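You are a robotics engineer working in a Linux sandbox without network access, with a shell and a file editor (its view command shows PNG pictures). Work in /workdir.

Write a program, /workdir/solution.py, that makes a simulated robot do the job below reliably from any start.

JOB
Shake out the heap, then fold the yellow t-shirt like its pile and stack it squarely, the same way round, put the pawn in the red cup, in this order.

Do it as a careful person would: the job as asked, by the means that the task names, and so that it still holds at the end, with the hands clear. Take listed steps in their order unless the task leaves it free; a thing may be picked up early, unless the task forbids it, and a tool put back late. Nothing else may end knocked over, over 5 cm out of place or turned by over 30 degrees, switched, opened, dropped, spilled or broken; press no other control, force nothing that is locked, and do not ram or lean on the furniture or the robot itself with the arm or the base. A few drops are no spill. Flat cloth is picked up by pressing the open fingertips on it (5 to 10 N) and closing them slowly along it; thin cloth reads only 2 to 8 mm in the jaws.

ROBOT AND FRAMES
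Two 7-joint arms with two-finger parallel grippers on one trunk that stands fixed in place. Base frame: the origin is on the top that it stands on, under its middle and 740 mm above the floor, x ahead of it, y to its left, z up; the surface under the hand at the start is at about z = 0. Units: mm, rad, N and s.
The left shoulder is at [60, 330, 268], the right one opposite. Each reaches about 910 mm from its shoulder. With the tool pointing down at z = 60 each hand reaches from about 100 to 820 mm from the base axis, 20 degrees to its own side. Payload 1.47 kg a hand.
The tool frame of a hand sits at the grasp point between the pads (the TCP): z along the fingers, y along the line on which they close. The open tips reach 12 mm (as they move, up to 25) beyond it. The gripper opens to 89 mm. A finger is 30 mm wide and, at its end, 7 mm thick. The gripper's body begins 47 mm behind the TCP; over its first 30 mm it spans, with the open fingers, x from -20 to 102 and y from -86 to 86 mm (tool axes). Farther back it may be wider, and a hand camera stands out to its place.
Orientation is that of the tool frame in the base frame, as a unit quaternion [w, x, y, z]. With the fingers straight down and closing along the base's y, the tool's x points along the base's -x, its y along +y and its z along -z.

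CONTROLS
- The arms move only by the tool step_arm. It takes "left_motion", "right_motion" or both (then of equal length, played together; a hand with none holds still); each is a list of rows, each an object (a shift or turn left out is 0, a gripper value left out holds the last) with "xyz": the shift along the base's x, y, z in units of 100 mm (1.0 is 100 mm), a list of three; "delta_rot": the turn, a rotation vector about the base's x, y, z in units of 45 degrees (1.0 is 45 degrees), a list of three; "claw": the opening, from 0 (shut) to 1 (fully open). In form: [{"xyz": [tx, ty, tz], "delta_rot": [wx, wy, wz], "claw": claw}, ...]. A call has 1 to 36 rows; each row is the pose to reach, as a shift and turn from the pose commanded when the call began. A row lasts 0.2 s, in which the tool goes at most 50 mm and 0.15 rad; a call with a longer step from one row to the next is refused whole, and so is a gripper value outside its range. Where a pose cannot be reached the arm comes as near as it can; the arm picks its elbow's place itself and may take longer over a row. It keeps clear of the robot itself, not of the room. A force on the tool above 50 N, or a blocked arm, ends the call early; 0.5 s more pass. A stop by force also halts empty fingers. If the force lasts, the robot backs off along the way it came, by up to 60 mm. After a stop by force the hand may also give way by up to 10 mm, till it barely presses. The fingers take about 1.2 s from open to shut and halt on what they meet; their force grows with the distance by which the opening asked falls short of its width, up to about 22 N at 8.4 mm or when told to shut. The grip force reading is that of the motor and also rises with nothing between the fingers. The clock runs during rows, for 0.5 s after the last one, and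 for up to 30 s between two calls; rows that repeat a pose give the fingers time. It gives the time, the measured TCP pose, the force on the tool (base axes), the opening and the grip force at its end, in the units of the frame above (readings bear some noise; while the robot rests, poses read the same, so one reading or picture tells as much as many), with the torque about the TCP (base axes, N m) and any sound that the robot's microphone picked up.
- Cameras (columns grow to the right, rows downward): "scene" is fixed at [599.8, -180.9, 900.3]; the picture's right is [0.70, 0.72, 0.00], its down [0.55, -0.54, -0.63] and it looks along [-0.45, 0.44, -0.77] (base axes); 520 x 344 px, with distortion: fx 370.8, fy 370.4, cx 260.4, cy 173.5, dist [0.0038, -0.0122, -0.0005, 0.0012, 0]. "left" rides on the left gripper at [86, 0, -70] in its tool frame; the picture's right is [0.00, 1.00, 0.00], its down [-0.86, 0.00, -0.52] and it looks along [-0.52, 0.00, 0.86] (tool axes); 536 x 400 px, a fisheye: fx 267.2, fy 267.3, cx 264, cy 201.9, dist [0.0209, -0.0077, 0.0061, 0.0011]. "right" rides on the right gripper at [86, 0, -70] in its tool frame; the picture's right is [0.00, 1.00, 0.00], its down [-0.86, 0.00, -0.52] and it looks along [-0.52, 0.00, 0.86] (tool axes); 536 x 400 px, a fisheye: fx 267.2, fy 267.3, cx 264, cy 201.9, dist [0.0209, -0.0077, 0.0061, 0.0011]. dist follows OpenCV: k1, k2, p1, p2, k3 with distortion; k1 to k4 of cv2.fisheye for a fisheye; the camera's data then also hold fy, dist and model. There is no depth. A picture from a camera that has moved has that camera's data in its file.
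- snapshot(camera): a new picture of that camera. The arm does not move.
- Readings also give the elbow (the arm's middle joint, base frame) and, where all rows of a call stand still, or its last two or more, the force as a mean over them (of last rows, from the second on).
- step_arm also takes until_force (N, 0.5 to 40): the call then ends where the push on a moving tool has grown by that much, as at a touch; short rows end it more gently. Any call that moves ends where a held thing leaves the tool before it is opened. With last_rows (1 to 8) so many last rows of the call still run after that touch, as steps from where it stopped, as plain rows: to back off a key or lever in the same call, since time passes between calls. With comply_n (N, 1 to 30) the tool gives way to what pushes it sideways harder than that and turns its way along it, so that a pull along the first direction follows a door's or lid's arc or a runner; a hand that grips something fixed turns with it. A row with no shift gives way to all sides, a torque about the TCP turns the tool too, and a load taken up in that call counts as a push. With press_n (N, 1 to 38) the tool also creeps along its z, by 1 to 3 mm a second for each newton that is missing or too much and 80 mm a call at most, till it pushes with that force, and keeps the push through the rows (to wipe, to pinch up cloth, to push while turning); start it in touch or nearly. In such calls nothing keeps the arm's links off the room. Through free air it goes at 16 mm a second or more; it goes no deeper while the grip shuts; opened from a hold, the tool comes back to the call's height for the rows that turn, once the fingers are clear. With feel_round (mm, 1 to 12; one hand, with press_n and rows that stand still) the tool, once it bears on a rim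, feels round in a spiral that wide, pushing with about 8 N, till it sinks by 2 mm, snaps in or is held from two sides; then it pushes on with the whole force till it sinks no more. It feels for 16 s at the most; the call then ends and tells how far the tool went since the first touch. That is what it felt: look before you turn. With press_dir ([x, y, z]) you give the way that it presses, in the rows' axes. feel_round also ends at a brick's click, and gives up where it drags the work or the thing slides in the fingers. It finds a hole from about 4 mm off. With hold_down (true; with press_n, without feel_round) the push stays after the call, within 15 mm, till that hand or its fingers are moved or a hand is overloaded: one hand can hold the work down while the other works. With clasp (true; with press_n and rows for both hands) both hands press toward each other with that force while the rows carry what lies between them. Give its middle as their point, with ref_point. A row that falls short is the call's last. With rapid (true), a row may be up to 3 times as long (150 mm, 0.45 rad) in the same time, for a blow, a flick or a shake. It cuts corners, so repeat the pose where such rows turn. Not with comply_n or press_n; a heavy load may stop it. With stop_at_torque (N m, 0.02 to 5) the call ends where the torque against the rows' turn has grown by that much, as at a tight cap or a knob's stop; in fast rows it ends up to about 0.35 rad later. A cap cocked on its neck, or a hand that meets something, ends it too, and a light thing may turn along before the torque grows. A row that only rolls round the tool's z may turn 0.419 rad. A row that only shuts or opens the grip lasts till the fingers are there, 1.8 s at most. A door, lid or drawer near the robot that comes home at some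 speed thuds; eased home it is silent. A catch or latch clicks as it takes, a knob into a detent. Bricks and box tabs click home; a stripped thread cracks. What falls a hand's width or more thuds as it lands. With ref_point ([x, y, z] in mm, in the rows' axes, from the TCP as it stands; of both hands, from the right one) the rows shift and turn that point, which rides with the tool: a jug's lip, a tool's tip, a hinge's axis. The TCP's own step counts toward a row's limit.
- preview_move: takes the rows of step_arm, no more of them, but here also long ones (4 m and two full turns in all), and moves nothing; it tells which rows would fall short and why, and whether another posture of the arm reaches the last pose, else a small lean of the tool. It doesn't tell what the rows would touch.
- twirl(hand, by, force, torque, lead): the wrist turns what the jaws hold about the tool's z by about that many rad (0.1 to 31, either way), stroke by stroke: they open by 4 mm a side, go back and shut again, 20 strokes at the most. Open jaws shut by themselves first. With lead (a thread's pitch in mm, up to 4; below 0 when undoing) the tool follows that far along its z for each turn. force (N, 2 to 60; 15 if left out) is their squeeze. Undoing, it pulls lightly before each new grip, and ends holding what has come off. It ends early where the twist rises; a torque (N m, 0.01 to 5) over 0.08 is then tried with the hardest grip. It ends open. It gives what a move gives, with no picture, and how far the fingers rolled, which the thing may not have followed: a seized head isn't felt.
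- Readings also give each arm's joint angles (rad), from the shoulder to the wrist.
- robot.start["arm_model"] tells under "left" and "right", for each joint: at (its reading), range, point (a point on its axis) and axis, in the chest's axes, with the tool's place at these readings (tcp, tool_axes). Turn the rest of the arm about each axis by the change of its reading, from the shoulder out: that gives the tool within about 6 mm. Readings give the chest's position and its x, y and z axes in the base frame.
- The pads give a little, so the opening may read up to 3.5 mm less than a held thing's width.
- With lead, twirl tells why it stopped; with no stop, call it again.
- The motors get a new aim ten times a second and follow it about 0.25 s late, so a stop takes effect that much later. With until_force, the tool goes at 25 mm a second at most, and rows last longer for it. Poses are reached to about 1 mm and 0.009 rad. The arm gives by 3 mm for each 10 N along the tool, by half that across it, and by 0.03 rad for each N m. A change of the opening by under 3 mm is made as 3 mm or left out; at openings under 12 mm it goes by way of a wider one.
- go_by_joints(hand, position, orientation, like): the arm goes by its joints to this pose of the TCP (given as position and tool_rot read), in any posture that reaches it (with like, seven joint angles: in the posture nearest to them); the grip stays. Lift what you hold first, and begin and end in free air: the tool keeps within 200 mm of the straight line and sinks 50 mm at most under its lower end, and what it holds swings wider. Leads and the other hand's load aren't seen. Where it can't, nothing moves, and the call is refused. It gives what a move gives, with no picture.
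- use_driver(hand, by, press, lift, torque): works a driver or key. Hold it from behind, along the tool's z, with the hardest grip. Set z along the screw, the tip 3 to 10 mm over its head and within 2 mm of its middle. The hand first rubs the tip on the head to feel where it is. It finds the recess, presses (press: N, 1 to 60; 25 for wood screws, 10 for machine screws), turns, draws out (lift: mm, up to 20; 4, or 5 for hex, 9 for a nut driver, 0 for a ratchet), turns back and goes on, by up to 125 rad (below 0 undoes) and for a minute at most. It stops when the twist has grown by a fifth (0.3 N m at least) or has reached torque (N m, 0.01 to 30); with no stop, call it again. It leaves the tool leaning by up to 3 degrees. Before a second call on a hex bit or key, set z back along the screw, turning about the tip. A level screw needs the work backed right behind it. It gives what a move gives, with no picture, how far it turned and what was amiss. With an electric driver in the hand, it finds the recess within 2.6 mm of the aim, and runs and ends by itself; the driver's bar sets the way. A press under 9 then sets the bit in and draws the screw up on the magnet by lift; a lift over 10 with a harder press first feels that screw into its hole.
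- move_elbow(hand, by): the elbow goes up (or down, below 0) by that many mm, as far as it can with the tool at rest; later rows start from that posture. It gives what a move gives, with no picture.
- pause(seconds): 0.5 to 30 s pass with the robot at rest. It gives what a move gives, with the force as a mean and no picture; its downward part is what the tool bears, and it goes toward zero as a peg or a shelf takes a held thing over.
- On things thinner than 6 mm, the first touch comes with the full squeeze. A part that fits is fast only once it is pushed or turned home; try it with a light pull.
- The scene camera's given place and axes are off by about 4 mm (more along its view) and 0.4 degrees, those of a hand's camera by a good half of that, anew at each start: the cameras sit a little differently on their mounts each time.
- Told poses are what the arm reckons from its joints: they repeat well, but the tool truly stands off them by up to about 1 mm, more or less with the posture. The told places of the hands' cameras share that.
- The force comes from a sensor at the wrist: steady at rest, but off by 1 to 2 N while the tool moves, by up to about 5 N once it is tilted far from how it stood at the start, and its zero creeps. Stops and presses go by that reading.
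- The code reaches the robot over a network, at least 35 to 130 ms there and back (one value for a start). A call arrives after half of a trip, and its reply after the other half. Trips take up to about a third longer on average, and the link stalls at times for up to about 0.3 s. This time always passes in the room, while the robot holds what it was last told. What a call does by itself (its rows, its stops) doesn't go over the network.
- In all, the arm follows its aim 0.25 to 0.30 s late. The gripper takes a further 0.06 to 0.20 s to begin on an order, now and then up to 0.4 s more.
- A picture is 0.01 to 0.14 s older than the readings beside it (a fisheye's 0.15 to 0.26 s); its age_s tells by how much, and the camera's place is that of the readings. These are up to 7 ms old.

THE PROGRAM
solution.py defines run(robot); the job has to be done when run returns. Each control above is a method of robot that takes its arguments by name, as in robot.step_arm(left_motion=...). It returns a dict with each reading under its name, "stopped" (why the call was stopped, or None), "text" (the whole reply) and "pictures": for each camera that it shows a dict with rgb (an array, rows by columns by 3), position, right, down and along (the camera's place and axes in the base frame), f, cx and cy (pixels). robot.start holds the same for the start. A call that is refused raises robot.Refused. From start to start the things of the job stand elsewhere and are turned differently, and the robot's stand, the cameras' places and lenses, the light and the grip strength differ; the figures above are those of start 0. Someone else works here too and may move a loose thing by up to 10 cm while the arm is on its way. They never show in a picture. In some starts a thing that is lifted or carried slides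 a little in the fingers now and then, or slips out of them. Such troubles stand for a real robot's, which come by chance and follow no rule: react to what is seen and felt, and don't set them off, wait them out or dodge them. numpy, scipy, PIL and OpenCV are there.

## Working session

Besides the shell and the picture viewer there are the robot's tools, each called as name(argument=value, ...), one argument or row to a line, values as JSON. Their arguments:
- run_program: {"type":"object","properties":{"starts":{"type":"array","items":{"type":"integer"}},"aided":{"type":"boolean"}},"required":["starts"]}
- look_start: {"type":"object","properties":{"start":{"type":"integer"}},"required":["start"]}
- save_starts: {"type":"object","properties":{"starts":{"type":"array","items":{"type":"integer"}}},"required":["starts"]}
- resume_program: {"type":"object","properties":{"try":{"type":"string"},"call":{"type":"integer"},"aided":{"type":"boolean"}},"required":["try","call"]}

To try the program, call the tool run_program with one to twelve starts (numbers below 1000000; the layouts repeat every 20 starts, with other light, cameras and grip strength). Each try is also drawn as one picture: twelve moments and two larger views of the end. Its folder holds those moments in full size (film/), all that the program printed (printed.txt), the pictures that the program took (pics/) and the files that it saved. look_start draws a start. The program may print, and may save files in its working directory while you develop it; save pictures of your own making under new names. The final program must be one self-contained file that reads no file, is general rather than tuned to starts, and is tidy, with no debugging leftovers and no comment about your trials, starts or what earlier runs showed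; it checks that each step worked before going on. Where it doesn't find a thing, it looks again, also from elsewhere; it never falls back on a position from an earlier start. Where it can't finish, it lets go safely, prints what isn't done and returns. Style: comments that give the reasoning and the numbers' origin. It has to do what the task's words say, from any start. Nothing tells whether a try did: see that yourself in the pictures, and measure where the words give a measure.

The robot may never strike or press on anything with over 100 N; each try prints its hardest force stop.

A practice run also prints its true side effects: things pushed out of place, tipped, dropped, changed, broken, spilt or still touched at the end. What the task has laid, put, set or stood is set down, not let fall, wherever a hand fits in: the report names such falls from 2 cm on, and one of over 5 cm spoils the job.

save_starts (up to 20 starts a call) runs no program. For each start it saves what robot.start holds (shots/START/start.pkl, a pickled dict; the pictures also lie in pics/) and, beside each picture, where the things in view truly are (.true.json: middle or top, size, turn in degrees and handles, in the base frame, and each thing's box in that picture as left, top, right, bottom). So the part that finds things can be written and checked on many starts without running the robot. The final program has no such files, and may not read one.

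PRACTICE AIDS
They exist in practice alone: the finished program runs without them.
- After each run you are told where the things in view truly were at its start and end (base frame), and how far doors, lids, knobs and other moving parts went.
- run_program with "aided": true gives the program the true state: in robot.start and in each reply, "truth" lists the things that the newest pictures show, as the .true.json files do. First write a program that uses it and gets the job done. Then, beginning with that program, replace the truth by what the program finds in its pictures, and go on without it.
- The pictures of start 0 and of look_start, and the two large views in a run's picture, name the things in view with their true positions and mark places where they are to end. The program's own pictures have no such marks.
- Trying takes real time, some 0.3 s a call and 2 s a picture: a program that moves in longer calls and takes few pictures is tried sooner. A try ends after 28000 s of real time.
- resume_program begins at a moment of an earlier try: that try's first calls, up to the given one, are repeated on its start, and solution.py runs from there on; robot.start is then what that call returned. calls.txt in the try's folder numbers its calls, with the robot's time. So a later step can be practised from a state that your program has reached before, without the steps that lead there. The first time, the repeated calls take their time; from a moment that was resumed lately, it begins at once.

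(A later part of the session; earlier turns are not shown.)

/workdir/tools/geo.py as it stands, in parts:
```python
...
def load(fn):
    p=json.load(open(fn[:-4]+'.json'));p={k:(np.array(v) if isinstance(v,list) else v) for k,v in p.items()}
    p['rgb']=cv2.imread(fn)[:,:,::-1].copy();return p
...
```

```bash
cd /workdir; sed -n 225,450p src/c_job.py
```

```text
    def shake(self, hands):
        """Three brisk bobs of 70 mm down from where the hands stand, which loosen the folds."""
        high = {hand: self.arms.now(hand) for hand in hands}
        self.arms.play({hand: [(shifted(p, up=-70), None), (p, None)] * 3 + [(p, None)] * 2
                        for hand, p in high.items()}, rapid=True)
        self.check_held(hands)

    def put_down(self):
        """After a setback: set whatever is held down on the free table, and lift the hands off."""
        arms = self.arms
        holding = [hand for hand in HANDS if arms.opening[hand] == 0 and arms.gap(hand) > 0.5]
        with suppress(Setback):     # whatever happens here, the hands still have to open
            arms.rise(CLEAR, [hand for hand in HANDS if hand not in holding])
            if holding and (self.on_pile or max(arms.now(hand)[2] for hand in holding) > 60):
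                if len(holding) == 1:
                    self.park(HANDS[holding[0] == 'left'])
                way = np.array([arms.wall - 200, self.lane]) - np.mean([arms.now(hand)[:2] for hand in holding], 0)
                high = {hand: placed(arms.now(hand), z=max(230, arms.now(hand)[2])) for hand in holding}
                route = [{hand: shifted(p, part * way) for hand, p in high.items()} for part in (0, 0.3, 0.6, 1)]
                route.append({hand: placed(p, z=50) for hand, p in route[-1].items()})
                arms.go(in_turn(*map(arms.eased, route)), step=35)
                arms.go({hand: placed(arms.now(hand), z=12) for hand in holding}, step=10, until_force=4)
                self.on_pile = False
        with suppress(Setback):
            arms.go({hand: arms.now(hand) for hand in HANDS}, opening=40, hold=2)
            arms.rise(CLEAR)

    def persist(self, step, times, seconds):
        """Try a step until it works; returns None, or what went wrong the last time."""
        end = self.arms.reading['time_s'] + seconds
        for _ in range(times):
            try:
                return step()
            except Setback as setback:
                log('SETBACK', setback)  #DBG
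                trouble = str(setback)
                self.put_down()
                if self.arms.reading['time_s'] > V['limit'] and step == self.do_shirt: break  #DBG
            if self.arms.reading['time_s'] > end:
                break
        return trouble

    # ------------------------------------------------------------ shaking out and spreading

    def both(self, x, z, half, yaws):
        """The hands to either side of the lane, leaning in toward the cloth between them."""
        return self.arms.eased({hand: pose((x, self.lane + SIDE[hand] * half), z, yaws[hand], (0, -15 * SIDE[hand]))
                                for hand in HANDS}, unit(0))

    def hang_taut(self, z, half, most, step, yaws):
        """Lift the shirt by both hands, pull it taut and shake it; returns half the hands' distance."""
        arms = self.arms
        x = arms.wall - 250
        arms.go(in_turn({hand: shifted(arms.now(hand), up=80) for hand in HANDS}, self.both(x, z, half, yaws)), hold=2)
        self.check_held(HANDS)
        slack = arms.force('right')[1] - arms.force('left')[1]
        # Step by step, because the force reads true only at rest; 2 N in the cloth is taut.
        while half < most:
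            half += step
            arms.go(self.both(x, z, half, yaws), hold=1)
            self.check_held(HANDS)
            if arms.force('right')[1] - arms.force('left')[1] - slack > 4:
                half -= 0.8 * step
                arms.go(self.both(x, z, half, yaws))
                break
        log('half', half)  #DBG
        self.shake(HANDS)
        return half

    def pick_up(self, shirt):
        """Take the shirt by one point with the right hand; tell whether that was a tip.

        A cuff serves best, then any tip. Every third time it is the top layer in the middle, which
        parts two layers that would be pinched together at their edges.
        """
        cuffs = [(edge.at(25, 0), edge.v) for edge, _, flaws in straight_edges(shirt, CUFF, 25)[:1] if flaws < 10]
        tips = cuffs + tips_of(shirt)[:2] * 2
        turn, self.picks = self.picks % 3, self.picks + 1
        log('pick', turn, *[t[0] for t in tips[:3]])  #DBG
        if turn < 2:
            self.pinch_tip('right', *tips[turn])
        else:
            self.pinch_top(middle_of(shirt), 8)
        return turn < 2

    def pinch_top(self, xy, floor):
        self.make_room('right')
        closing = self.arms.azimuth('right', xy) + 90      # which leaves the hand free to lean outward
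        p = self.arms.stance('right', [xy], closing)[1]
        if not self.pinch({'right': (p, unit(closing))}, opening=45, floor=floor):
            raise Setback('the cloth could not be pinched')

    def take_off_pile(self):
        """Take a shirt that was badly laid by its middle, be that on the pile or beside it."""
        beside = self.cloth_in(self.look((self.pile.origin + [self.arms.wall - 200, self.lane]) / 2, 480))
        self.on_pile = False    # if the pinch comes up empty, it is not there
        if beside is not None and area(beside) > 18000:     # half of the folded shirt
            self.pinch_top(middle_of(beside), 12)
        else:
            self.pinch_top(self.pile.origin, self.pile_top + 22)

    def draw_out(self):
        """Shake the shirt from the right hand and lay it across the lane, still holding it.

        What hangs lowest from any point is a corner or a sleeve. Returns that end and its distance.
        """
        arms = self.arms
        x, yaw = arms.wall - 155, np.clip(arms.now('right')[3], -90, 110)
        hang = arms.eased({'right': pose((x - 50, self.lane + 50), 520, yaw)})
        arms.go(in_turn(arms.eased({'right': shifted(arms.now('right'), up=150)}), hang))
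        self.shake(['right'])
        # The longest way across the shirt is 430 mm: at that height the lowest end meets the table.
        arms.go(in_turn(arms.eased({'right': pose((x, self.lane + 175), 430, yaw)}),
                        arms.eased({'right': pose((x, self.lane - 240), 15, yaw)})), step=[45, 40])
        self.check_held(['right'])
        arms.swing('left', arms.vantage('left', (x - 30, self.lane + 120), 380))
        rope = self.cloth_in(View(arms.picture('left')))
        if rope is None:
            raise Setback('the shirt is not where it was laid')
        grip = arms.now('right')[:2]
        end, inward = farthest(rope, lambda points: np.linalg.norm(points - grip, axis=1))
        log('rope', end, inward * 100, norm(end - grip))  #DBG
        return end, inward, norm(end - grip)

    def lay_by_ends(self, by_tip):
        """From one grip of the right hand to two tips that lie far apart, and a lay by these."""
        end, inward, length = self.draw_out()
        if length < 335 or not by_tip:      # the grip is not at a true tip, but this end is one
            self.release({'right': unit(-90)})
            self.make_room('right')
            self.pinch_tip('right', end, inward)
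            end, inward, length = self.draw_out()
        self.pinch_tip('left', end, inward)
        return self.lay_by_tips(length / 2 - 20)

    def lay_by_tips(self, half):
        """Hang the shirt by the two held tips and lay it down away from the robot."""
        arms = self.arms
        yaws = {'left': np.clip(arms.now('left')[3], -170, 70), 'right': np.clip(arms.now('right')[3], -110, 110)}
        half = self.hang_taut(410, half, 230, 9, yaws)
        # About 280 mm hang below the hands; coming down at 45 degrees lays them without slack.
        arms.go(in_turn(self.both(arms.wall - 400, 280, half, yaws), self.both(arms.wall - 110, 20, half, yaws)),
                step=[45, 40])
        self.check_held(HANDS)
        ends = [arms.now(hand)[:2] for hand in HANDS]
        self.release({hand: unit(90 * SIDE[hand]) for hand in HANDS})
        return ends

    def lay_by_sleeves(self, shirt, ends):
        """After a lay by a sleeve and the opposite hem corner, lay the shirt by both sleeves.

        The other sleeve then lies farthest from the line between the two, and nearer to the corner.
        """
        apex = farthest(shirt, lambda points: -points[:, 0])
        side = 1 if norm(ends[0] - apex[0]) > norm(ends[1] - apex[0]) else -1
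        sleeve = farthest(shirt, lambda points: side * points[:, 1] + 0.3 * points[:, 0])
        tips = dict(zip(HANDS, (sleeve, apex)[::side]))
        log('sleeves', tips['left'][0], tips['right'][0])  #DBG
        self.park('right')
        for hand in HANDS:
            self.pinch_tip(hand, *tips[hand])
        return self.lay_by_tips(max(150, norm(sleeve[0] - apex[0]) / 2 - 20))

    def hem_grips(self, hem, span):
        """Half the distance of the grips at a hem, the yaws for a hem across the lane, and the grips for a depth."""
        arms = self.arms
        across = Frame(hem.origin, hem.angle if abs(hem.angle) < 115 else wrap(hem.angle + 180))
        half = min(span / 2 - 12, HALF_WIDTH - 16)
        # Both cameras stand out to the right, unless the right wrist cannot turn that far.
        facing = across.angle - 90 - arms.azimuth('right', across.at(-half, 0)) < -145
        yaws = {'left': -90, 'right': 90 if facing else -90}
        leans = {'left': -15 * facing * across.u, 'right': np.zeros(2)}

        def grips_at(depth):
            return {hand: (arms.eased({hand: pose(across.at(SIDE[hand] * half, 0) + depth * hem.v, 0,
                                                  across.angle + yaws[hand], leans[hand])}, across.u)[hand], hem.v)
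                    for hand in HANDS}

        return half, yaws, grips_at

    def hems_in(self, shirt, room):
        """Edges that look like the hem and that both hands reach, without ends that lie against other things."""
        hems = []
        for hem, span, flaws in straight_edges(shirt, 2 * HALF_WIDTH - 10, 26):
            u = np.linspace(-span / 2, span / 2, 60)
            free = u[sample(room, hem.at(u, 5)) > FINGER + 5]    # the grips lie another 12 mm farther in
            if flaws < 16 and len(free) > 45:
                hem, span = Frame(hem.at((free[0] + free[-1]) / 2, 0), hem.angle), free[-1] - free[0]
                if all(self.arms.strain(hand, p) < 15 for hand, (p, _) in self.hem_grips(hem, span)[2](22).items()):
                    hems.append((hem, span))
        return hems

    def take_hem(self, hem, span):
        half, yaws, grips_at = self.hem_grips(hem, span)
        self.park('right')
        self.pinch_edge(grips_at)
        return half, yaws

    def lay_by_hem(self, hem, span):
        """Hang the shirt by its hem corners and lay it toward the robot, with the collar at the wall."""
        arms = self.arms
        half, yaws = self.take_hem(hem, span)
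        half = self.hang_taut(400, half - 3, HALF_WIDTH - 17, 4, yaws)
        arms.go(self.both(arms.wall - 45, LENGTH + 5, half, yaws), hold=2)
        arms.go(self.both(arms.wall - 10 - LENGTH, 12, half, yaws), step=40)
        self.check_held(HANDS)
        self.release({hand: unit(180) for hand in HANDS})

    def lay_aside(self, hem, span):
        """Give the hem a quarter turn and lay it down, so that the hands can swap corners.

        The left hand leaves its corner near the robot, where the right one takes it next.
        """
        arms = self.arms
        half, yaws = self.take_hem(hem, span)

        def station(y, z, angle):
            frame = Frame((arms.wall - 250, self.lane + y), angle)
            # The wrists lean apart, or the left one would meet the right forearm.
            return arms.eased({hand: pose(frame.at(SIDE[hand] * half, 0), z, angle + yaws[hand],
                                          -SIDE[hand] * (6 * frame.u + 10 * unit(90))) for hand in HANDS})

        # Straight down at first, which heaps up the rest; then the last 150 mm are laid flat.
        lifted = {hand: shifted(arms.now(hand), up=80) for hand in HANDS}
        arms.go(in_turn(lifted, station(0, 350, 0), station(0, 350, 40), station(-15, 330, 80),
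```

```bash
cd /workdir; sed -n 450,650p src/c_job.py
```

```text
        arms.go(in_turn(lifted, station(0, 350, 0), station(0, 350, 40), station(-15, 330, 80),
                        station(-15, 160, 80), station(130, 12, 80)), step=40)
        self.check_held(HANDS)
        self.release({hand: unit(80) for hand in HANDS})

    def spread(self):
        """Shake the shirt out and leave it flat, face down, with the collar away from the robot.

        Returns its frame, its outline and the room beside it.
        """
        ends, laid_by = None, []
        if self.on_pile:
            self.take_off_pile()
            ends, laid_by = self.lay_by_ends(False), ['tips']
            self.find_pile(self.pile.origin)
        for _ in range(12):
            view, shirt = self.find_shirt()
            body, misses = fit_outline(shirt, FLAT_OUTLINE)
            room = room_beside(view, shirt, self.arms.wall)
            hems = self.hems_in(shirt, room)
            face_up = area((view.teal | view.red) & shirt) > 150
            log('spread', laid_by[-3:], 'whole', body.origin, body.angle, misses.mean(), misses.max(), 'hem', *[(e[0].origin.round().tolist(), round(e[0].angle), round(e[1]), round(float(e[2]), 1)) for e in straight_edges(shirt, 276, 26)[:1]], 'area', area(shirt), 'print', area((view.teal | view.red) & shirt))  #DBG
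            if laid_by[-1:] == ['hem'] and not face_up and misses.mean() < 4.8 and misses.max() < 26:
                return body, shirt, room
            if laid_by[-1:] == ['hem'] and face_up and misses.mean() < 9 and hems:
                self.lay_aside(*hems[0])
                laid_by.append('aside')
            elif hems and laid_by and laid_by[-1] != 'hem':
                self.lay_by_hem(*hems[0])
                laid_by.append('hem')
            elif laid_by[-1:] == ['tips'] and laid_by[-3:] != ['tips'] * 3 and area(shirt) > 0.55 * FLAT_AREA:
                ends = self.lay_by_sleeves(shirt, ends)
                laid_by.append('tips')
            else:
                ends, laid_by = self.lay_by_ends(self.pick_up(shirt)), ['tips']
            if self.arms.reading['time_s'] > V['slimit']: raise Setback('time')  #DBG
        raise Setback('the shirt does not come to lie flat')

    # ------------------------------------------------------------ folding

    def fold_in(self, body, shirt, side, v, line, height=14.0, drift=0.0):
        """Turn one side's edge, taken at v, over the line u = `line`; let go at that height and at v + `drift`."""
        arms = self.arms
        inward = -side * body.u
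        edge = side * extent(body, shirt, v=v, band=12)[side > 0]
        log('fold_in', side, v, 'edge', edge)  #DBG
        if edge < line + 22:
            return
        p = arms.stance('right', [body.at(side * edge, v), body.at(0, v + drift)], heading(inward))[1]
        depth = self.pinch_edge(lambda depth: {'right': (placed(p, body.at(side * (edge - depth), v)), inward)})
        start = arms.now('right')
        first, last = side * body.local(start)[0], 2 * line - (edge - depth)
        radius = (first - last) / 2
        # Over an arc a little flatter than a half circle, so that the rest is never dragged.
        arc = [placed(start, body.at(side * (last + radius * (1 + np.cos(turn))), v + drift * turn / np.pi),
                      6 + 0.9 * radius * np.sin(turn) + (height - 6) * turn / np.pi)
               for turn in np.radians([35, 70, 105, 140, 180])]
        arms.go({'right': arc}, step=22)
        self.release({'right': inward}, sweep=15 if v > ARMPIT else 30, up=8 if v > ARMPIT else 3)

    def tighten(self, body, side, v, edge, excess):
        """Draw a flap further in where its fold bulges: a pinch from above takes only the flap."""
        arms = self.arms
        inward = -side * body.u
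        p = arms.stance('right', [body.at(side * (edge - 32), v)], heading(inward))[1]
        log('tighten', side, v, edge, excess)  #DBG
        # The pinch itself takes the fold in by 10 mm; beyond that, it follows the flap at half the pace.
        if self.pinch({'right': (p, inward)}, opening=24, press=4, floor=8) and excess > 12:
            arms.go({'right': shifted(arms.now('right'), 2 * (excess - 10) * inward, 8)}, step=10)
        self.release({'right': inward}, sweep=4)

    def fold_sides(self, body, shirt, room):
        """Fold both sides onto the back, to the pile's width; returns the strip."""
        half = self.pile_size[0] / 2 + 6    # the pile's rounded edges make it look narrower than it is
        middle = body.at(0, LENGTH / 2)
        # The lower part goes first, which keeps the hem's corners clean. It is taken as near to the
        # hem as the outer finger, 15 mm beyond the edge, finds room.
        for side in (1, -1):
            free = [v for v in (55, 70, 85)
                    if sample(room, body.at(side * HALF_WIDTH, v + FINGER * np.arange(-1, 2))).min() > 22]
            self.fold_in(body, shirt, side, min(free, default=100), half - 3)
        shirt = self.find_shirt(middle, 430, 8)[1]
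        # A sleeve is taken at its thickest, and the second one comes to lie on the first. Drawn 20 mm
        # toward the collar, it pulls at the armpit as much as at the shoulder, so the fold runs straight.
        # The collar's front lies about 4 mm left of the outline's middle, and these folds follow it.
        for side, height in ((1, 18), (-1, 30)):
            self.fold_in(body, shirt, side, 275, half - 2 + 4 * side, height, drift=20)
        # Between the two grips the folds bulge by about 10 mm; pulling at so little only pleats the back.
        allowed = 14
        for _ in range(4):
            shirt = self.find_shirt(middle, 430, 8)[1]
            widest = {side: max((side * extent(body, shirt, v=v, band=12)[side > 0], v) for v in range(30, 331, 20))
                      for side in (1, -1)}
            log('strip', box_around(shirt, body.angle)[1], 'half', half, *[np.array([side * extent(body, shirt, v=v, band=12)[side > 0] for v in range(30, 331, 20)]) for side in (1, -1)], 'neck', body.local([t for t in self.arms.truth if t['name'] == 'yellow t-shirt'][0]['neck']) if self.arms.truth else '')  #DBG
            if max(widest.values())[0] < half + allowed:
                return shirt
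            for side, (edge, v) in widest.items():
                if edge > half + 30:
                    self.fold_in(body, shirt, side, v, half - 7, height=24)
                elif edge >= half + allowed:
                    self.tighten(body, side, v, edge, edge - half)
        raise Setback('the sides do not stay folded')

    def pair(self, frame, v, z, tilt=0.0, half=GRIP_U, apart=APART):
        """Both hands on a folded shirt, with the jaws along it and both cameras to the right."""
        return {hand: pose(frame.at(SIDE[hand] * half, v), z, frame.angle - 90,
                           tilt * frame.v - SIDE[hand] * apart * frame.u) for hand in HANDS}

    def eased_pair(self, frame, v, z, tilt, half):
        """The same, as near to that tilt as walls and reach allow; each hand may also lean out further."""
        options = []
        for trial in range(-84, 37, 4):
            leans = [(1.5 * more, self.pair(frame, v, z, trial, half, APART + more)) for more in (0, 8, 16)]
            best = {hand: cheapest((cost + 3 * self.arms.strain(hand, poses[hand]), poses[hand])
                                   for cost, poses in leans) for hand in HANDS}
            options.append((abs(trial - tilt) + sum(cost for cost, _ in best.values()),
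                            {hand: p for hand, (_, p) in best.items()}))
        return cheapest(options)[1]

    def fold_up(self, body, shirt):
        """Carry the hem up to the shoulders; returns roughly where the folded shirt then lies."""
        arms = self.arms
        # The line from the middle of the hem to that of the shoulders, so that the one comes onto the other.
        low, high = (body.at(np.mean(extent(body, shirt, v=v, band=25)), v) for v in (45, 300))
        strip = Frame(low, heading(high - low))
        collar = extent(strip, shirt, u=0, band=GRIP_U)[1]
        hem = {hand: extent(strip, shirt, u=SIDE[hand] * GRIP_U)[0] for hand in HANDS}
        depth = self.pinch_edge(lambda depth: {hand: (self.pair(strip, hem[hand] + depth, 0)[hand], strip.v)
                                               for hand in HANDS[::-1]}, floor=8)
        # The hem is to end 30 mm short of the collar's tips: it gains 20 mm when the shirt is turned
        # over, and must still lie under the jaws. What the jaws hold falls forward as they open.
        goal = collar - 30 - depth
        starts = {hand: arms.now(hand) for hand in HANDS}
        radius = {hand: (goal - strip.local(p)[1]) / 2 for hand, p in starts.items()}
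        # The fingers come to point ahead, which keeps the hands off the wall.
        arc = [arms.eased({hand: p + np.r_[strip.v * radius[hand] * (1 - np.cos(turn)),
                                           0.85 * radius[hand] * np.sin(turn) + 14 * turn / np.pi,
                                           0, 24 * strip.v * turn / np.pi]
                           for hand, p in starts.items()}, strip.v)
               for turn in np.radians([30, 60, 90, 120, 150, 180])]
        arms.go(in_turn(*arc), step=35)
        self.check_held(HANDS)
        self.release({hand: strip.v for hand in HANDS}, sweep=30, up=-8)
        return Frame(strip.at(0, collar - LENGTH / 4), strip.angle)

    def measure_folded(self, guess):
        """The frame and outline of the folded shirt on the table, which must be of the pile's size."""
        shirt = self.find_shirt(guess.origin, 370, 12)[1]
        frame, size = box_around(shirt, guess.angle)
        log('packet', frame.origin, frame.angle, size, area(shirt) / size.prod())  #DBG
        # It gathers by about 10 mm across when it is carried.
        if (np.abs(size - self.pile_size - [15, 10]) > [25, 18]).any() or area(shirt) < 0.78 * size.prod():
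            raise Setback('the fold is not neat')
        return frame, shirt

    # ------------------------------------------------------------ stacking

    def spin(self, folded, goal):
        """Turn the folded shirt on the table from one frame to another, both with v toward the fold.

        Two spread fingertips at 10 N take all layers along; much less slips, much more crumples.
        """
        arms = self.arms
        p = pose(folded.at(0, 10), 14, folded.angle - 90)
        arms.swing('right', placed(p, z=CLEAR))
        arms.go({'right': [placed(p, z=40), p]}, step=[40, 15], opening=70)
        arms.go({'right': arms.now('right')}, hold=3, press_n=10)
        start = arms.now('right')
        # The cloth lags by about 5 degrees. The fingers open as they turn, which keeps it smooth.
        way = np.r_[goal.at(0, 10) - start[:2], 0, goal.angle - folded.angle - 5, 0, 0]
        parts = np.linspace(0, 1, 6 + int(abs(way[3]) / 7))[1:]
        arms.play({'right': [(start + way * part, 70 + (WIDE - 70) * part) for part in parts]}, press_n=10)

    def scoop(self, folded, shirt, depth):
        """Take all layers at both shoulders, one hand after the other, and lift them a little.

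        Returns the v at which the hands then hold, or None if a layer stayed behind and all was laid back.
        """
        arms = self.arms
        edges = {hand: extent(folded, shirt, u=SIDE[hand] * GRIP_U, band=12)[0] for hand in HANDS}
        # Both take it equally far from the fold, or it would hang and lie askew.
        line = np.mean(list(edges.values())) + depth
        for hand in HANDS[::-1]:
            p = pose(folded.at(SIDE[hand] * GRIP_U, line), 0, folded.angle - 90, 15 * folded.v)
            self.pinch({hand: (p, folded.v)}, opening=line - edges[hand] + 12, press=8, curl=16)
            p = shifted(arms.now(hand), up=6)
            p[4:] = 15 * folded.v - SIDE[hand] * (22 if hand == 'right' else 5) * folded.u    # room for the other
            arms.go({hand: p})
        v = np.mean([folded.local(arms.now(hand))[1] for hand in HANDS])
        if all(arms.gap(hand) > HELD for hand in HANDS):
            arms.go(self.eased_pair(folded, v + 25, 70, 10, GRIP_U + 2), step=25)
            # What the jaws hold shows up to 20 mm behind them; a layer left on the table, 36 mm or more.
            jaws = Frame(np.mean([arms.now(hand)[:2] for hand in HANDS], 0), folded.angle)
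            behind = trailing(View(arms.picture('right'), 3), jaws)
            log('left behind', behind)  #DBG
            # With all layers in them, the jaws read 4.3 to 8 mm each and over 10 mm together.
            gaps = [arms.gap(hand) for hand in HANDS]
            if behind < 28 and min(gaps) > 3.5 and sum(gaps) > 9.5:
                return v
        arms.go(self.pair(folded, v - 12, 18), step=20)
        self.release({hand: -folded.v for hand in HANDS})
```

```bash
cd /workdir; cat src/b_vision.py; cat src/v3.py; cat tools/mk.py tools/final.py tools/env.py; ls runs | tail -40
```

```text
# ---------------------------------------------------------------- seeing

CELL = 2.0
GRID = np.stack(np.meshgrid(np.arange(0, 850, CELL), np.arange(-850, 850, CELL), indexing='ij'), -1)
# The part of a hand camera's picture that its own open fingers and palm cover, in pixels.
BLIND = np.array([[0, 400], [0, 345], [85, 300], [135, 232], [170, 232], [192, 290], [178, 348],
                  [356, 348], [342, 290], [364, 232], [398, 232], [450, 300], [536, 345], [536, 400]])

# The shirt as measured lying flat: u across it, v from the hem to the neck.
HALF_WIDTH, ARMPIT, LENGTH, CUFF = 143.0, 222.0, 380.0, 80.0
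FLAT_AREA = 110000.0
BODY = np.array([[HALF_WIDTH, 0], [HALF_WIDTH, ARMPIT], [HALF_WIDTH, 325], [125, 343], [48, LENGTH], [0, 370]])
BODY = np.vstack([BODY, BODY[-2::-1] * [-1, 1]])
SLEEVES = np.array([[185, 215], [225, 290], [125, 345], [-125, 345], [-225, 290], [-185, 215]], float)
# Its kite print: from the teal quarter to the red one is 41 degrees right of the way to the collar.
KITE_SLANT = 41.0
PAWN_WIDTH, PAWN_HEIGHT, CUP_HEIGHT = 24.0, 46.0, 58.0


def project(picture, points):
    """Pixels at which points show in a fisheye picture."""
    offset = np.asarray(points, float) - picture['position']
    x, y, z = offset @ picture['right'], offset @ picture['down'], offset @ picture['along']
    radius = np.hypot(x, y) + 1e-9
    angle = np.arctan2(radius, z)
    bent = angle * np.polyval([*picture['dist'][3::-1], 1], angle ** 2)
    scale = np.where(angle < 1.3, bent, 9) / radius
    return np.stack([picture['f'] * x * scale + picture['cx'], picture['fy'] * y * scale + picture['cy']], -1)


def cells(points):
    return (np.asarray(points, float)[..., :2] - GRID[0, 0]) / CELL


def sample(field, points):
    return ndimage.map_coordinates(field, np.moveaxis(cells(points), -1, 0), order=1, mode='nearest')


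def hull_region(points):
    mask = np.zeros(GRID.shape[:2], np.uint8)
    cv2.fillConvexPoly(mask, cv2.convexHull(np.round(cells(points)[:, ::-1]).astype(np.int32)), 1)
    return mask > 0


def near(point, radius):
    return np.linalg.norm(GRID - point[:2], axis=2) < radius


def morph(mask, operation, size):
    width = 2 * int(size / CELL / 2) + 1
    disc = cv2.getStructuringElement(cv2.MORPH_ELLIPSE, (width, width))
    return cv2.morphologyEx(mask.astype(np.uint8), operation, disc) > 0


def blobs(mask, least=0.0):
    """The connected parts of at least that many square mm, largest first."""
    labels, _ = ndimage.label(mask)
    areas = np.bincount(labels.ravel())[1:] * CELL ** 2
    return [labels == index + 1 for index in np.argsort(-areas) if areas[index] >= least]


def area(mask):
    return mask.sum() * CELL ** 2


def outside_by(mask):
    """Distance from the mask's outline, negative within it."""
    return (ndimage.distance_transform_edt(~mask) - ndimage.distance_transform_edt(mask)) * CELL


def middle_of(mask):
    """The point that lies deepest within the mask."""
    return GRID.reshape(-1, 2)[np.argmin(outside_by(mask))]


def along_edges(corners, spacing=12.0):
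    return np.vstack([np.linspace(a, b, max(2, int(norm(b - a) / spacing)), endpoint=False)
                      for a, b in zip(corners[:-1], corners[1:])])


# The lines that a flat shirt's outline follows; not at the sleeves, which lie as they fall.
FLAT_OUTLINE = np.vstack([along_edges(BODY[3:8]), along_edges(np.vstack([BODY[-2:], BODY[:2]]))])


class View:
    """A hand camera's picture, redrawn from straight above on the plane at height z."""

    def __init__(self, picture, z=4.0):
        self.picture, self.z, self.eye = picture, z, np.array(picture['position'], float)
        usable = np.zeros(picture['rgb'].shape[:2], np.uint8)
        cv2.circle(usable, (int(picture['cx']), int(picture['cy'])), 285, 1, -1)
        cv2.fillPoly(usable, [BLIND], 0)
        usable[:2] = usable[:, :2] = usable[:, -2:] = 0
        pixels = project(picture, np.dstack([GRID, np.full(GRID.shape[:2], z)])).astype(np.float32)
        self.seen = cv2.remap(usable, pixels, None, cv2.INTER_NEAREST) > 0
        smooth = cv2.GaussianBlur(picture['rgb'].astype(np.float32), (0, 0), 0.7)
        rgb = cv2.remap(smooth, pixels, None, cv2.INTER_LINEAR) + 1
        # The pale table sets the white, which takes out the light and the camera's colour cast.
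        around = rgb[self.seen & near(self.eye, 450)]
        table = around[(around[:, 2] > 0.55 * around[:, 0]) & (around[:, 0] > 0.7 * around[:, 1])
                       & (around.min(1) > 50)]
        self.rgb = rgb / np.median(table if len(table) else rgb.reshape(-1, 3), 0)
        r, g, b = np.moveaxis(self.rgb, 2, 0)
        # The cloth has g/r 0.8 and b/r 0.3; the limits lie halfway to the table and to red.
        self.yellow = self.seen & (b < 0.62 * r) & (g > 0.62 * r) & (g < r) & (r > 0.12)
        self.red = self.seen & (g < 0.55 * r) & (b < 0.6 * r) & (r > 0.2)
        self.teal = self.seen & (g > 1.3 * r) & (b > g) & (g > 0.15)
        self.wood = (self.seen & (b > 0.38 * r) & (b < 0.78 * r) & (b < 0.88 * g)
                     & (g > 0.65 * r) & (g < 0.97 * r) & (r > 0.2))
        self.pale = self.seen & (np.abs(g / r - 1) < 0.2) & (np.abs(b / r - 1) < 0.3) & (r > 0.3)

    def is_cloth(self, patch):
        """Taken as a whole, the shirts have (g - b) / r near 0.48; wood and orange paint stay under 0.33."""
        r, g, b = np.median(self.rgb[patch], 0)
        return g - b > 0.39 * r

    def shows_all(self, patch):
        return self.seen[morph(patch, cv2.MORPH_DILATE, 8)].all()

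    def cast(self, points, z):
        """Where points at height z show in this view."""
        return self.eye[:2] + (points - self.eye[:2]) * (self.eye[2] - self.z) / (self.eye[2] - z)

    def kites(self):
        """A frame for each whole kite print: its middle, and the way to the collar."""
        found = []
        for spot in blobs(self.teal, 120):
            teal = GRID[spot].mean(0)
            red = self.red & near(teal, 50)
            if area(spot) < 1200 and 100 < area(red) < 1000 and self.yellow[near(teal, 70)].mean() > 0.45:
                red = GRID[red].mean(0)
                found.append(Frame((teal + red) / 2, wrap(heading(red - teal) + KITE_SLANT)))
        return found


def fit_outline(mask, outline):
    """The frame that lays the outline's points best on the mask's edge, and their misses."""
    field, middle = outside_by(mask), GRID[mask].mean(0)

    def misses(guess):
        return sample(field, Frame(guess, guess[2]).at(*outline.T))

    guesses = [[*(middle - back * unit(angle)), angle] for angle in range(0, 360, 10) for back in (140, 165, 190)]
    guesses.sort(key=lambda guess: np.abs(misses(guess)).mean())
    fits = [optimize.least_squares(misses, guess, loss='soft_l1', f_scale=3, x_scale=[1, 1, 0.3])
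            for guess in guesses[:8]]
    best = min(fits, key=lambda fit: fit.cost)
    return Frame(best.x, wrap(best.x[2])), np.abs(best.fun)


def box_around(mask, angle):
    """The frame of the smallest box round the mask, turned nearest to `angle`, and its size."""
    points = GRID[mask]
    turn = cv2.minAreaRect(points.astype(np.float32))[2]
    frame = Frame((0, 0), angle + wrap(turn - angle, 45))
    low, high = frame.local(points).min(0), frame.local(points).max(0)
    return Frame(frame.at(*(low + high) / 2), frame.angle), high - low + CELL


def extent(frame, mask, u=None, v=None, band=10.0):
    """Where the mask begins and ends on the line at that u or at that v."""
    local = frame.local(GRID[mask])
    across = 0 if v is None else 1
    line = local[np.abs(local[:, across] - (u if v is None else v)) < band, 1 - across]
    if not len(line):
        raise Setback('the cloth is not where it was left')
    return line.min(), line.max()


def far_wall(view):
    """The x at which the pale table ends ahead of the robot."""
    band = np.abs(GRID[0, :, 1] - view.eye[1]) < 250
    table = GRID[view.pale[:, band].mean(1) > 0.3, 0, 0]
    if not len(table):
        raise Setback('the table cannot be made out')
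    return table.max()


def room_beside(view, shirt, wall):
    """The distance of each place from the nearest thing on the table other than the shirt."""
    return outside_by(morph(view.seen & ~view.pale & ~shirt & (GRID[..., 0] < wall - 10), cv2.MORPH_OPEN, 20))


def height_from(sightings):
    """The height at which the rays of two (view, point in it) meet best."""
    (one, a), (other, b) = sightings
    slope_a, slope_b = ((view.eye[:2] - point) / (view.eye[2] - view.z) for view, point in sightings)
    apart = (a + slope_a * (other.z - one.z)) - b
    closing = slope_a - slope_b
    return other.z - apart @ closing / (closing @ closing)


def box_corners(frame, half):
    return frame.at(half[0] * np.array([-1, 1, 1, -1]), half[1] * np.array([-1, -1, 1, 1]))


def folded_in(view):
    """All yellow cloth, and the kite of a folded shirt: the nearest with cloth all round it (or None)."""
    cloth = ndimage.binary_fill_holes(view.yellow)
    kites = [kite for kite in view.kites() if cloth[hull_region(box_corners(kite, (65, 75)))].mean() > 0.97]
    return cloth, min(kites, key=lambda kite: norm(kite.origin - view.eye[:2]), default=None)


def fit_folded(mask, kite):
    """The frame and size of a folded shirt, from its kite and the straight parts of its outline."""
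    field = outside_by(mask)
    run = np.linspace(-1, 1, 12)
    one = np.ones_like(run)

    def misses(guess):
        frame, half_u, half_v = Frame(guess, guess[2]), guess[3] / 2, guess[4] / 2
        # Both sides, the fold, and the back of the neck, which lies 10 mm under the collar's tips.
        u = np.r_[half_u * one, -half_u * one, 0.6 * half_u * run, 25 * run]
        v = np.r_[0.65 * half_v * run, 0.65 * half_v * run, -half_v * one, (half_v - 10) * one]
        return np.r_[sample(field, frame.at(u, v)), 3 * frame.local(kite.origin)[0]]

    best = optimize.least_squares(misses, [*kite.origin, kite.angle, 170, 190], loss='soft_l1', f_scale=2).x
    return Frame(best, best[2]), best[3:]


def tip_at(mask, point):
    """A point on the cloth's edge, and the way from there into the cloth."""
    inward = GRID[mask & near(point, 45)].mean(0) - point
    return point, inward / norm(inward)


def tips_of(mask):
    """The cloth's tips, those that stick out farthest and are most pointed first."""
    points = GRID[mask & ~morph(mask, cv2.MORPH_ERODE, 4)]
    cover = cv2.GaussianBlur(mask.astype(np.float32), (0, 0), 15 / CELL)
    score = np.linalg.norm(points - GRID[mask].mean(0), axis=1) - 300 * sample(cover, points)
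    tips = []
    for point in points[np.argsort(-score)]:
        if all(norm(point - other) > 60 for other, _ in tips):
            tips.append(tip_at(mask, point))
    return tips


def straight_edges(mask, length, slack):
    """Straight stretches of the outline that run from one corner to the next, the clearest first.

    Each is a frame at its middle, with v pointing into the cloth, and its length and flaws in mm.
    """
    contours, _ = cv2.findContours(mask.astype(np.uint8), cv2.RETR_EXTERNAL, cv2.CHAIN_APPROX_NONE)
    ring = max(contours, key=len)[:, 0, ::-1] * CELL + GRID[0, 0]
    ring = ndimage.gaussian_filter1d(ring, 1.0, axis=0, mode='wrap')
    run = np.r_[0, np.cumsum(np.linalg.norm(np.roll(ring, -1, 0) - ring, axis=1))]
    ring = np.stack([np.interp(np.arange(0, run[-1], 2.0), run[:-1], axis) for axis in ring.T], 1)
    back, ahead = np.roll(ring, 10, 0) - ring, np.roll(ring, -10, 0) - ring      # 20 mm each way
    turn = wrap(np.degrees(np.arctan2(*ahead.T[::-1]) - np.arctan2(*-back.T[::-1])))
    hand = np.sign(turn.sum())      # which way round the outline runs
    turn *= hand
    corners = np.flatnonzero((turn > 35) & (turn == ndimage.maximum_filter1d(turn, 15, mode='wrap')))
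    found = []
    for first in corners:
        for last in corners:
            span = norm(ring[last] - ring[first])
            if abs(span - length) < slack:
                frame = Frame((ring[first] + ring[last]) / 2, wrap(heading(ring[last] - ring[first]) + 90 * hand))
                bow = frame.local(np.roll(ring, -first, 0)[:(last - first) % len(ring)])[:, 1]
                bluntness = np.maximum(0, 80 - turn[[first, last]]).sum() / 10
                found.append((frame, span, 2 * bow.std() + bluntness + 0.2 * abs(span - length)))
    return sorted(found, key=lambda edge: edge[2])


def farthest(mask, score):
    """The cloth's tip at which a function of the place is greatest."""
    points = GRID[mask]
    return tip_at(mask, points[np.argmax(score(points))])


def trailing(view, jaws):
    """How far yellow cloth shows behind the line between two hands."""
    local = jaws.local(GRID[morph(view.yellow, cv2.MORPH_OPEN, 6) & near(jaws.origin, 130)])
    return -local[np.abs(local[:, 0]) < 85, 1].min(initial=0)


def pawns_in(view):
    """Small wooden things that stand alone on the table, most pawn-sized first.

    Each is its middle and the way in which it points if it has fallen over, else None.
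    """
    # The blurred edge of yellow cloth and the sheen on a red wall look like wood.
    large = blobs(view.yellow, 4000) + [morph(spot, cv2.MORPH_DILATE, 20) for spot in blobs(view.red, 1500)]
    free = ~morph(np.any(large + [~view.seen], axis=0), cv2.MORPH_DILATE, 12)
    found = []
    for spot in blobs(morph(view.wood & free, cv2.MORPH_OPEN, 6), 200):
        middle = GRID[spot].mean(0)
        ring = near(middle, 50) & ~near(middle, 34) & free
        solid = view.wood[near(middle, 5)].all()    # a reel's wooden end has a hole
        sharp = norm(middle - view.eye[:2]) < 0.9 * view.eye[2]
        alone = ring.any() and not spot[ring].any() and view.pale[ring].mean() > 0.7
        # Seen from above it is 24 mm across; seen aslant, up to 60 mm long.
        if solid and sharp and alone and area(spot) < 1500:
            foot = GRID[near(middle, PAWN_WIDTH / 2)]
            upright = hull_region(np.vstack([view.cast(foot, 0), view.cast(foot, PAWN_HEIGHT)]))
            long_way = heading(np.linalg.eigh(np.cov(GRID[spot].T))[1][:, 1])
            found.append((abs(np.log(area(spot) / 600)), middle, long_way if area(spot & ~upright) > 220 else None))
    return [entry[1:] for entry in sorted(found, key=lambda entry: entry[0])]


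def holds_pawn(view, cup):
    return area(morph(view.wood & near(cup, 38), cv2.MORPH_OPEN, 6)) > 120


def cups_in(view):
    """The middle of the rim of each large red thing, for a view at the rim's height."""
    found = []
    for spot in blobs(morph(view.red, cv2.MORPH_CLOSE, 8), 2500):
        if not view.shows_all(spot):
            continue
        # Only the half of the outline that faces away from the camera is sure to be the rim.
        outline = cv2.convexHull(GRID[spot].astype(np.float32))[:, 0]
        outline = along_edges(np.vstack([outline, outline[:1]]), 3.0)
        outline = outline[sample(outside_by(spot), outline) < 3]
        middle = GRID[spot].mean(0)
        away = middle - view.eye[:2]
        if norm(away) > 40:
            outline = outline[(outline - middle) @ away / norm(away) > -10]
        fit = optimize.least_squares(lambda c: np.linalg.norm(outline - c[:2], axis=1) - c[2],
                                     [*middle, 45], loss='soft_l1').x
        if 30 < fit[2] < 65:
            found.append(fit[:2])
    return found
V=dict(limit=0,slimit=200,pawn=1)
VARIANTS={}
# usage: mk.py files...  -> solution.py, with a table that tells the start number from the hand's first pose (practice only)
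import sys,pickle
K={tuple(pickle.load(open(f'shots/{s}/start.pkl','rb'))['right_position']):s for s in range(20)}
src=''.join(open(f).read()+'\n' for f in sys.argv[1:])
src+=f'''
def start_no(robot):
    K={K!r}
    p=np.array(robot.start['right_position'])
    return K[min(K,key=lambda k:np.linalg.norm(p-k))]
'''
open('solution.py','w').write(src)
# builds the clean solution.py from src/
import ast,re,sys
s='\n'.join(open(f'/workdir/src/{n}.py').read().strip('\n')+'\n\n' for n in('a_motion','b_vision','c_job'))
s=''.join(l for l in s.splitlines(True) if not l.rstrip().endswith('#DBG')).rstrip('\n')+'\n'
ast.parse(s)
for w in(' log(','V[','json','start_no','truth','DBG','open('):
    assert w not in s,w
open(sys.argv[1] if len(sys.argv)>1 else '/workdir/solution.py','w').write(s)
print(len(s.splitlines()),'lines, longest',max(map(len,s.splitlines())))
import sys,glob,json,pickle,os
sys.path.insert(0,'/workdir/tools')
from geo import load
from sheet import sheet
def src(*names):
    g={}
    exec(''.join(open(f'/workdir/src/{n}.py').read() for n in names),g);g['log']=lambda *a:None;return g
033_start235
033_start236
033_start239
034_start65
035_start240
035_start242
035_start243
035_start245
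035_start246
035_start248
035_start251
035_start253
035_start254
035_start256
035_start257
035_start259
036_start100
036_start101
036_start103
036_start104
036_start106
036_start107
036_start109
036_start110
036_start112
036_start113
036_start115
036_start118
037_start102
037_start105
037_start108
037_start111
037_start114
037_start116
037_start117
037_start119
037_start120
037_start123
037_start133
037_start141
```

```bash
cd /workdir; ls runs/037_start116; sed -n 120,200p runs/037_start116/calls.txt | cut -c1-220; cat runs/037_start116/printed.txt; cat shots/16/pics/000_scene.true.json | head -c 3000
```

```text
calls.txt
film
film.png
pics
printed.txt
solution.py
120 233.9 s step_arm
121 235.1 s step_arm
122 236.3 s step_arm
123 236.7 s snapshot
124 239.8 s step_arm
125 245.1 s step_arm
126 248.9 s step_arm
127 250.9 s step_arm
128 252.5 s step_arm
129 254.5 s go_by_joints
130 256.8 s go_by_joints
131 259.7 s go_by_joints
132 260.1 s snapshot
133 262.1 s go_by_joints
134 262.4 s snapshot
135 264.7 s go_by_joints
136 264.8 s preview_move
137 268.1 s step_arm
138 271.0 s step_arm
139 272.5 s step_arm
140 274.7 s step_arm
141 278.3 s step_arm
142 279.5 s step_arm
143 281.5 s step_arm
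144 283.1 s step_arm
145 284.9 s go_by_joints
146 285.2 s snapshot
147 288.2 s go_by_joints
148 288.5 s snapshot
149 292.1 s go_by_joints
150 292.1 s preview_move
151 295.4 s step_arm
152 296.8 s step_arm
153 298.8 s step_arm
154 300.4 s step_arm
155 302.5 s go_by_joints
156 302.9 s snapshot
157 306.6 s go_by_joints
158 307.0 s snapshot
159 310.6 s go_by_joints
160 310.6 s preview_move
161 313.8 s step_arm
162 315.2 s step_arm
163 317.4 s step_arm
164 319.0 s step_arm
165 320.9 s go_by_joints
166 321.3 s snapshot
167 324.2 s go_by_joints
168 324.5 s snapshot
169 327.3 s go_by_joints
170 327.3 s preview_move
171 330.5 s step_arm
172 331.9 s step_arm
173 333.9 s step_arm
174 335.5 s step_arm
175 337.4 s go_by_joints
176 337.8 s snapshot
177 341.4 s go_by_joints
178 341.8 s snapshot
179 345.3 s go_by_joints
180 345.4 s preview_move
181 348.6 s step_arm
182 350.0 s step_arm
183 352.0 s step_arm
184 353.6 s step_arm
185 354.4 s step_arm
186 356.5 s go_by_joints
187 356.8 s snapshot
188 359.8 s go_by_joints
189 360.1 s snapshot
190 362.9 s go_by_joints
191 362.9 s preview_move
192 366.1 s step_arm
193 367.5 s step_arm
194 369.5 s step_arm
195 371.1 s step_arm
196 373.1 s go_by_joints
197 373.4 s snapshot
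198 377.1 s go_by_joints
199 377.5 s snapshot
200 380.4 s go_by_joints
Not done: the pawn is not in the red cup (stopped in row 13 (left hand): the force on the tool passed its limit at 50 N (the readings are from after the stop); the commanded pose is now the measured one).
{"time_s": 0.0, "things": [{"name": "yellow t-shirt", "centre": [371.0, 7.0, 35.0], "corners": [[469.0, 51.0, 3.0], [327.0, 111.0, 4.0], [276.0, -33.0, 2.0], [442.0, -65.0, 7.0]], "top_z": 121.0, "own_corners": [[272.0, -11.0, 2.0], [359.0, -30.0, 2.0], [449.0, -56.0, 6.0], [333.0, 99.0, 1.0]], "lies_open": 0.23, "neck": [467.0, 44.0, 8.0], "box": [241, 268, 321, 349]}, {"name": "pawn", "centre": [173.0, 604.0, 23.0], "size": [24.0, 24.0, 46.0], "yaw": -95.0, "tilt": 0, "foot_top_z": [0.0, 46.0], "box": [306, 131, 313, 143]}, {"name": "red cup", "centre": [342.0, 578.0, 29.0], "size": [92.0, 90.0, 58.0], "yaw": -69.0, "tilt": 0, "foot_top_z": [0.0, 58.0], "box": [338, 143, 366, 171]}, {"name": "folded yellow t-shirt", "centre": [396.0, 312.0, 30.0], "size": [180.0, 199.0, 20.0], "yaw": -97.0, "tilt": 0, "foot_top_z": [20.0, 41.0], "box": [297, 191, 371, 255]}]}
```

```bash
cd /workdir; python3 - <<'E'
import pickle,json,glob
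for s in range(20):
    st=pickle.load(open(f'shots/{s}/start.pkl','rb'))
    T={}
    for f in glob.glob(f'shots/{s}/pics/*.true.json'):
        d=json.load(open(f))
        d=d if isinstance(d,list) else d.get('things',d)
        for t in d: T[t['name']]=t
    print(s,[round(x) for x in st['left_position']],{k:[round(x) for x in T[k].get('centre',[0,0,0])[:2]] for k in T if k in('pawn','red cup') or k.startswith('folded y')})
E
```

```text
0 [66, 624, 341] {'pawn': [217, 608], 'red cup': [342, 625], 'folded yellow t-shirt': [396, 287]}
1 [383, 261, 375] {'pawn': [277, 366], 'red cup': [367, 284], 'folded yellow t-shirt': [202, 92]}
2 [415, 204, 311] {'pawn': [201, 314], 'red cup': [409, 218], 'folded yellow t-shirt': [222, 96]}
3 [416, 448, 376] {'pawn': [210, 421], 'red cup': [336, 450], 'folded yellow t-shirt': [397, 104]}
4 [433, 314, 278] {'pawn': [201, 392], 'red cup': [322, 367], 'folded yellow t-shirt': [418, 134]}
5 [407, 222, 279] {'pawn': [157, 268], 'red cup': [321, 273], 'folded yellow t-shirt': [270, 64]}
6 [66, 624, 311] {'pawn': [183, 604], 'red cup': [457, 555], 'folded yellow t-shirt': [387, 273]}
7 [415, 206, 297] {'pawn': [175, 244], 'red cup': [272, 350], 'folded yellow t-shirt': [340, 103]}
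8 [392, 246, 339] {'pawn': [161, 214], 'red cup': [281, 384], 'folded yellow t-shirt': [249, 62]}
9 [442, 419, 358] {'pawn': [186, 430], 'red cup': [319, 421], 'folded yellow t-shirt': [298, 99]}
10 [389, 251, 368] {'pawn': [170, 366], 'red cup': [354, 343], 'folded yellow t-shirt': [342, 4]}
11 [399, 234, 310] {'pawn': [194, 232], 'red cup': [344, 313], 'folded yellow t-shirt': [312, 30]}
12 [406, 222, 327] {'pawn': [220, 234], 'red cup': [367, 291], 'folded yellow t-shirt': [249, 93]}
13 [352, 170, 352] {'pawn': [186, 369], 'red cup': [410, 235], 'folded yellow t-shirt': [316, -17]}
14 [388, 252, 344] {'pawn': [154, 262], 'red cup': [336, 358], 'folded yellow t-shirt': [317, 31]}
15 [419, 197, 280] {'pawn': [294, 263], 'red cup': [340, 356], 'folded yellow t-shirt': [291, 95]}
16 [67, 624, 376] {'pawn': [173, 604], 'red cup': [342, 578], 'folded yellow t-shirt': [396, 312]}
17 [393, 244, 279] {'pawn': [184, 282], 'red cup': [357, 314], 'folded yellow t-shirt': [373, 60]}
18 [346, 182, 371] {'pawn': [196, 256], 'red cup': [388, 244], 'folded yellow t-shirt': [186, 102]}
19 [441, 139, 272] {'pawn': [171, 217], 'red cup': [288, 240], 'folded yellow t-shirt': [318, -8]}
```

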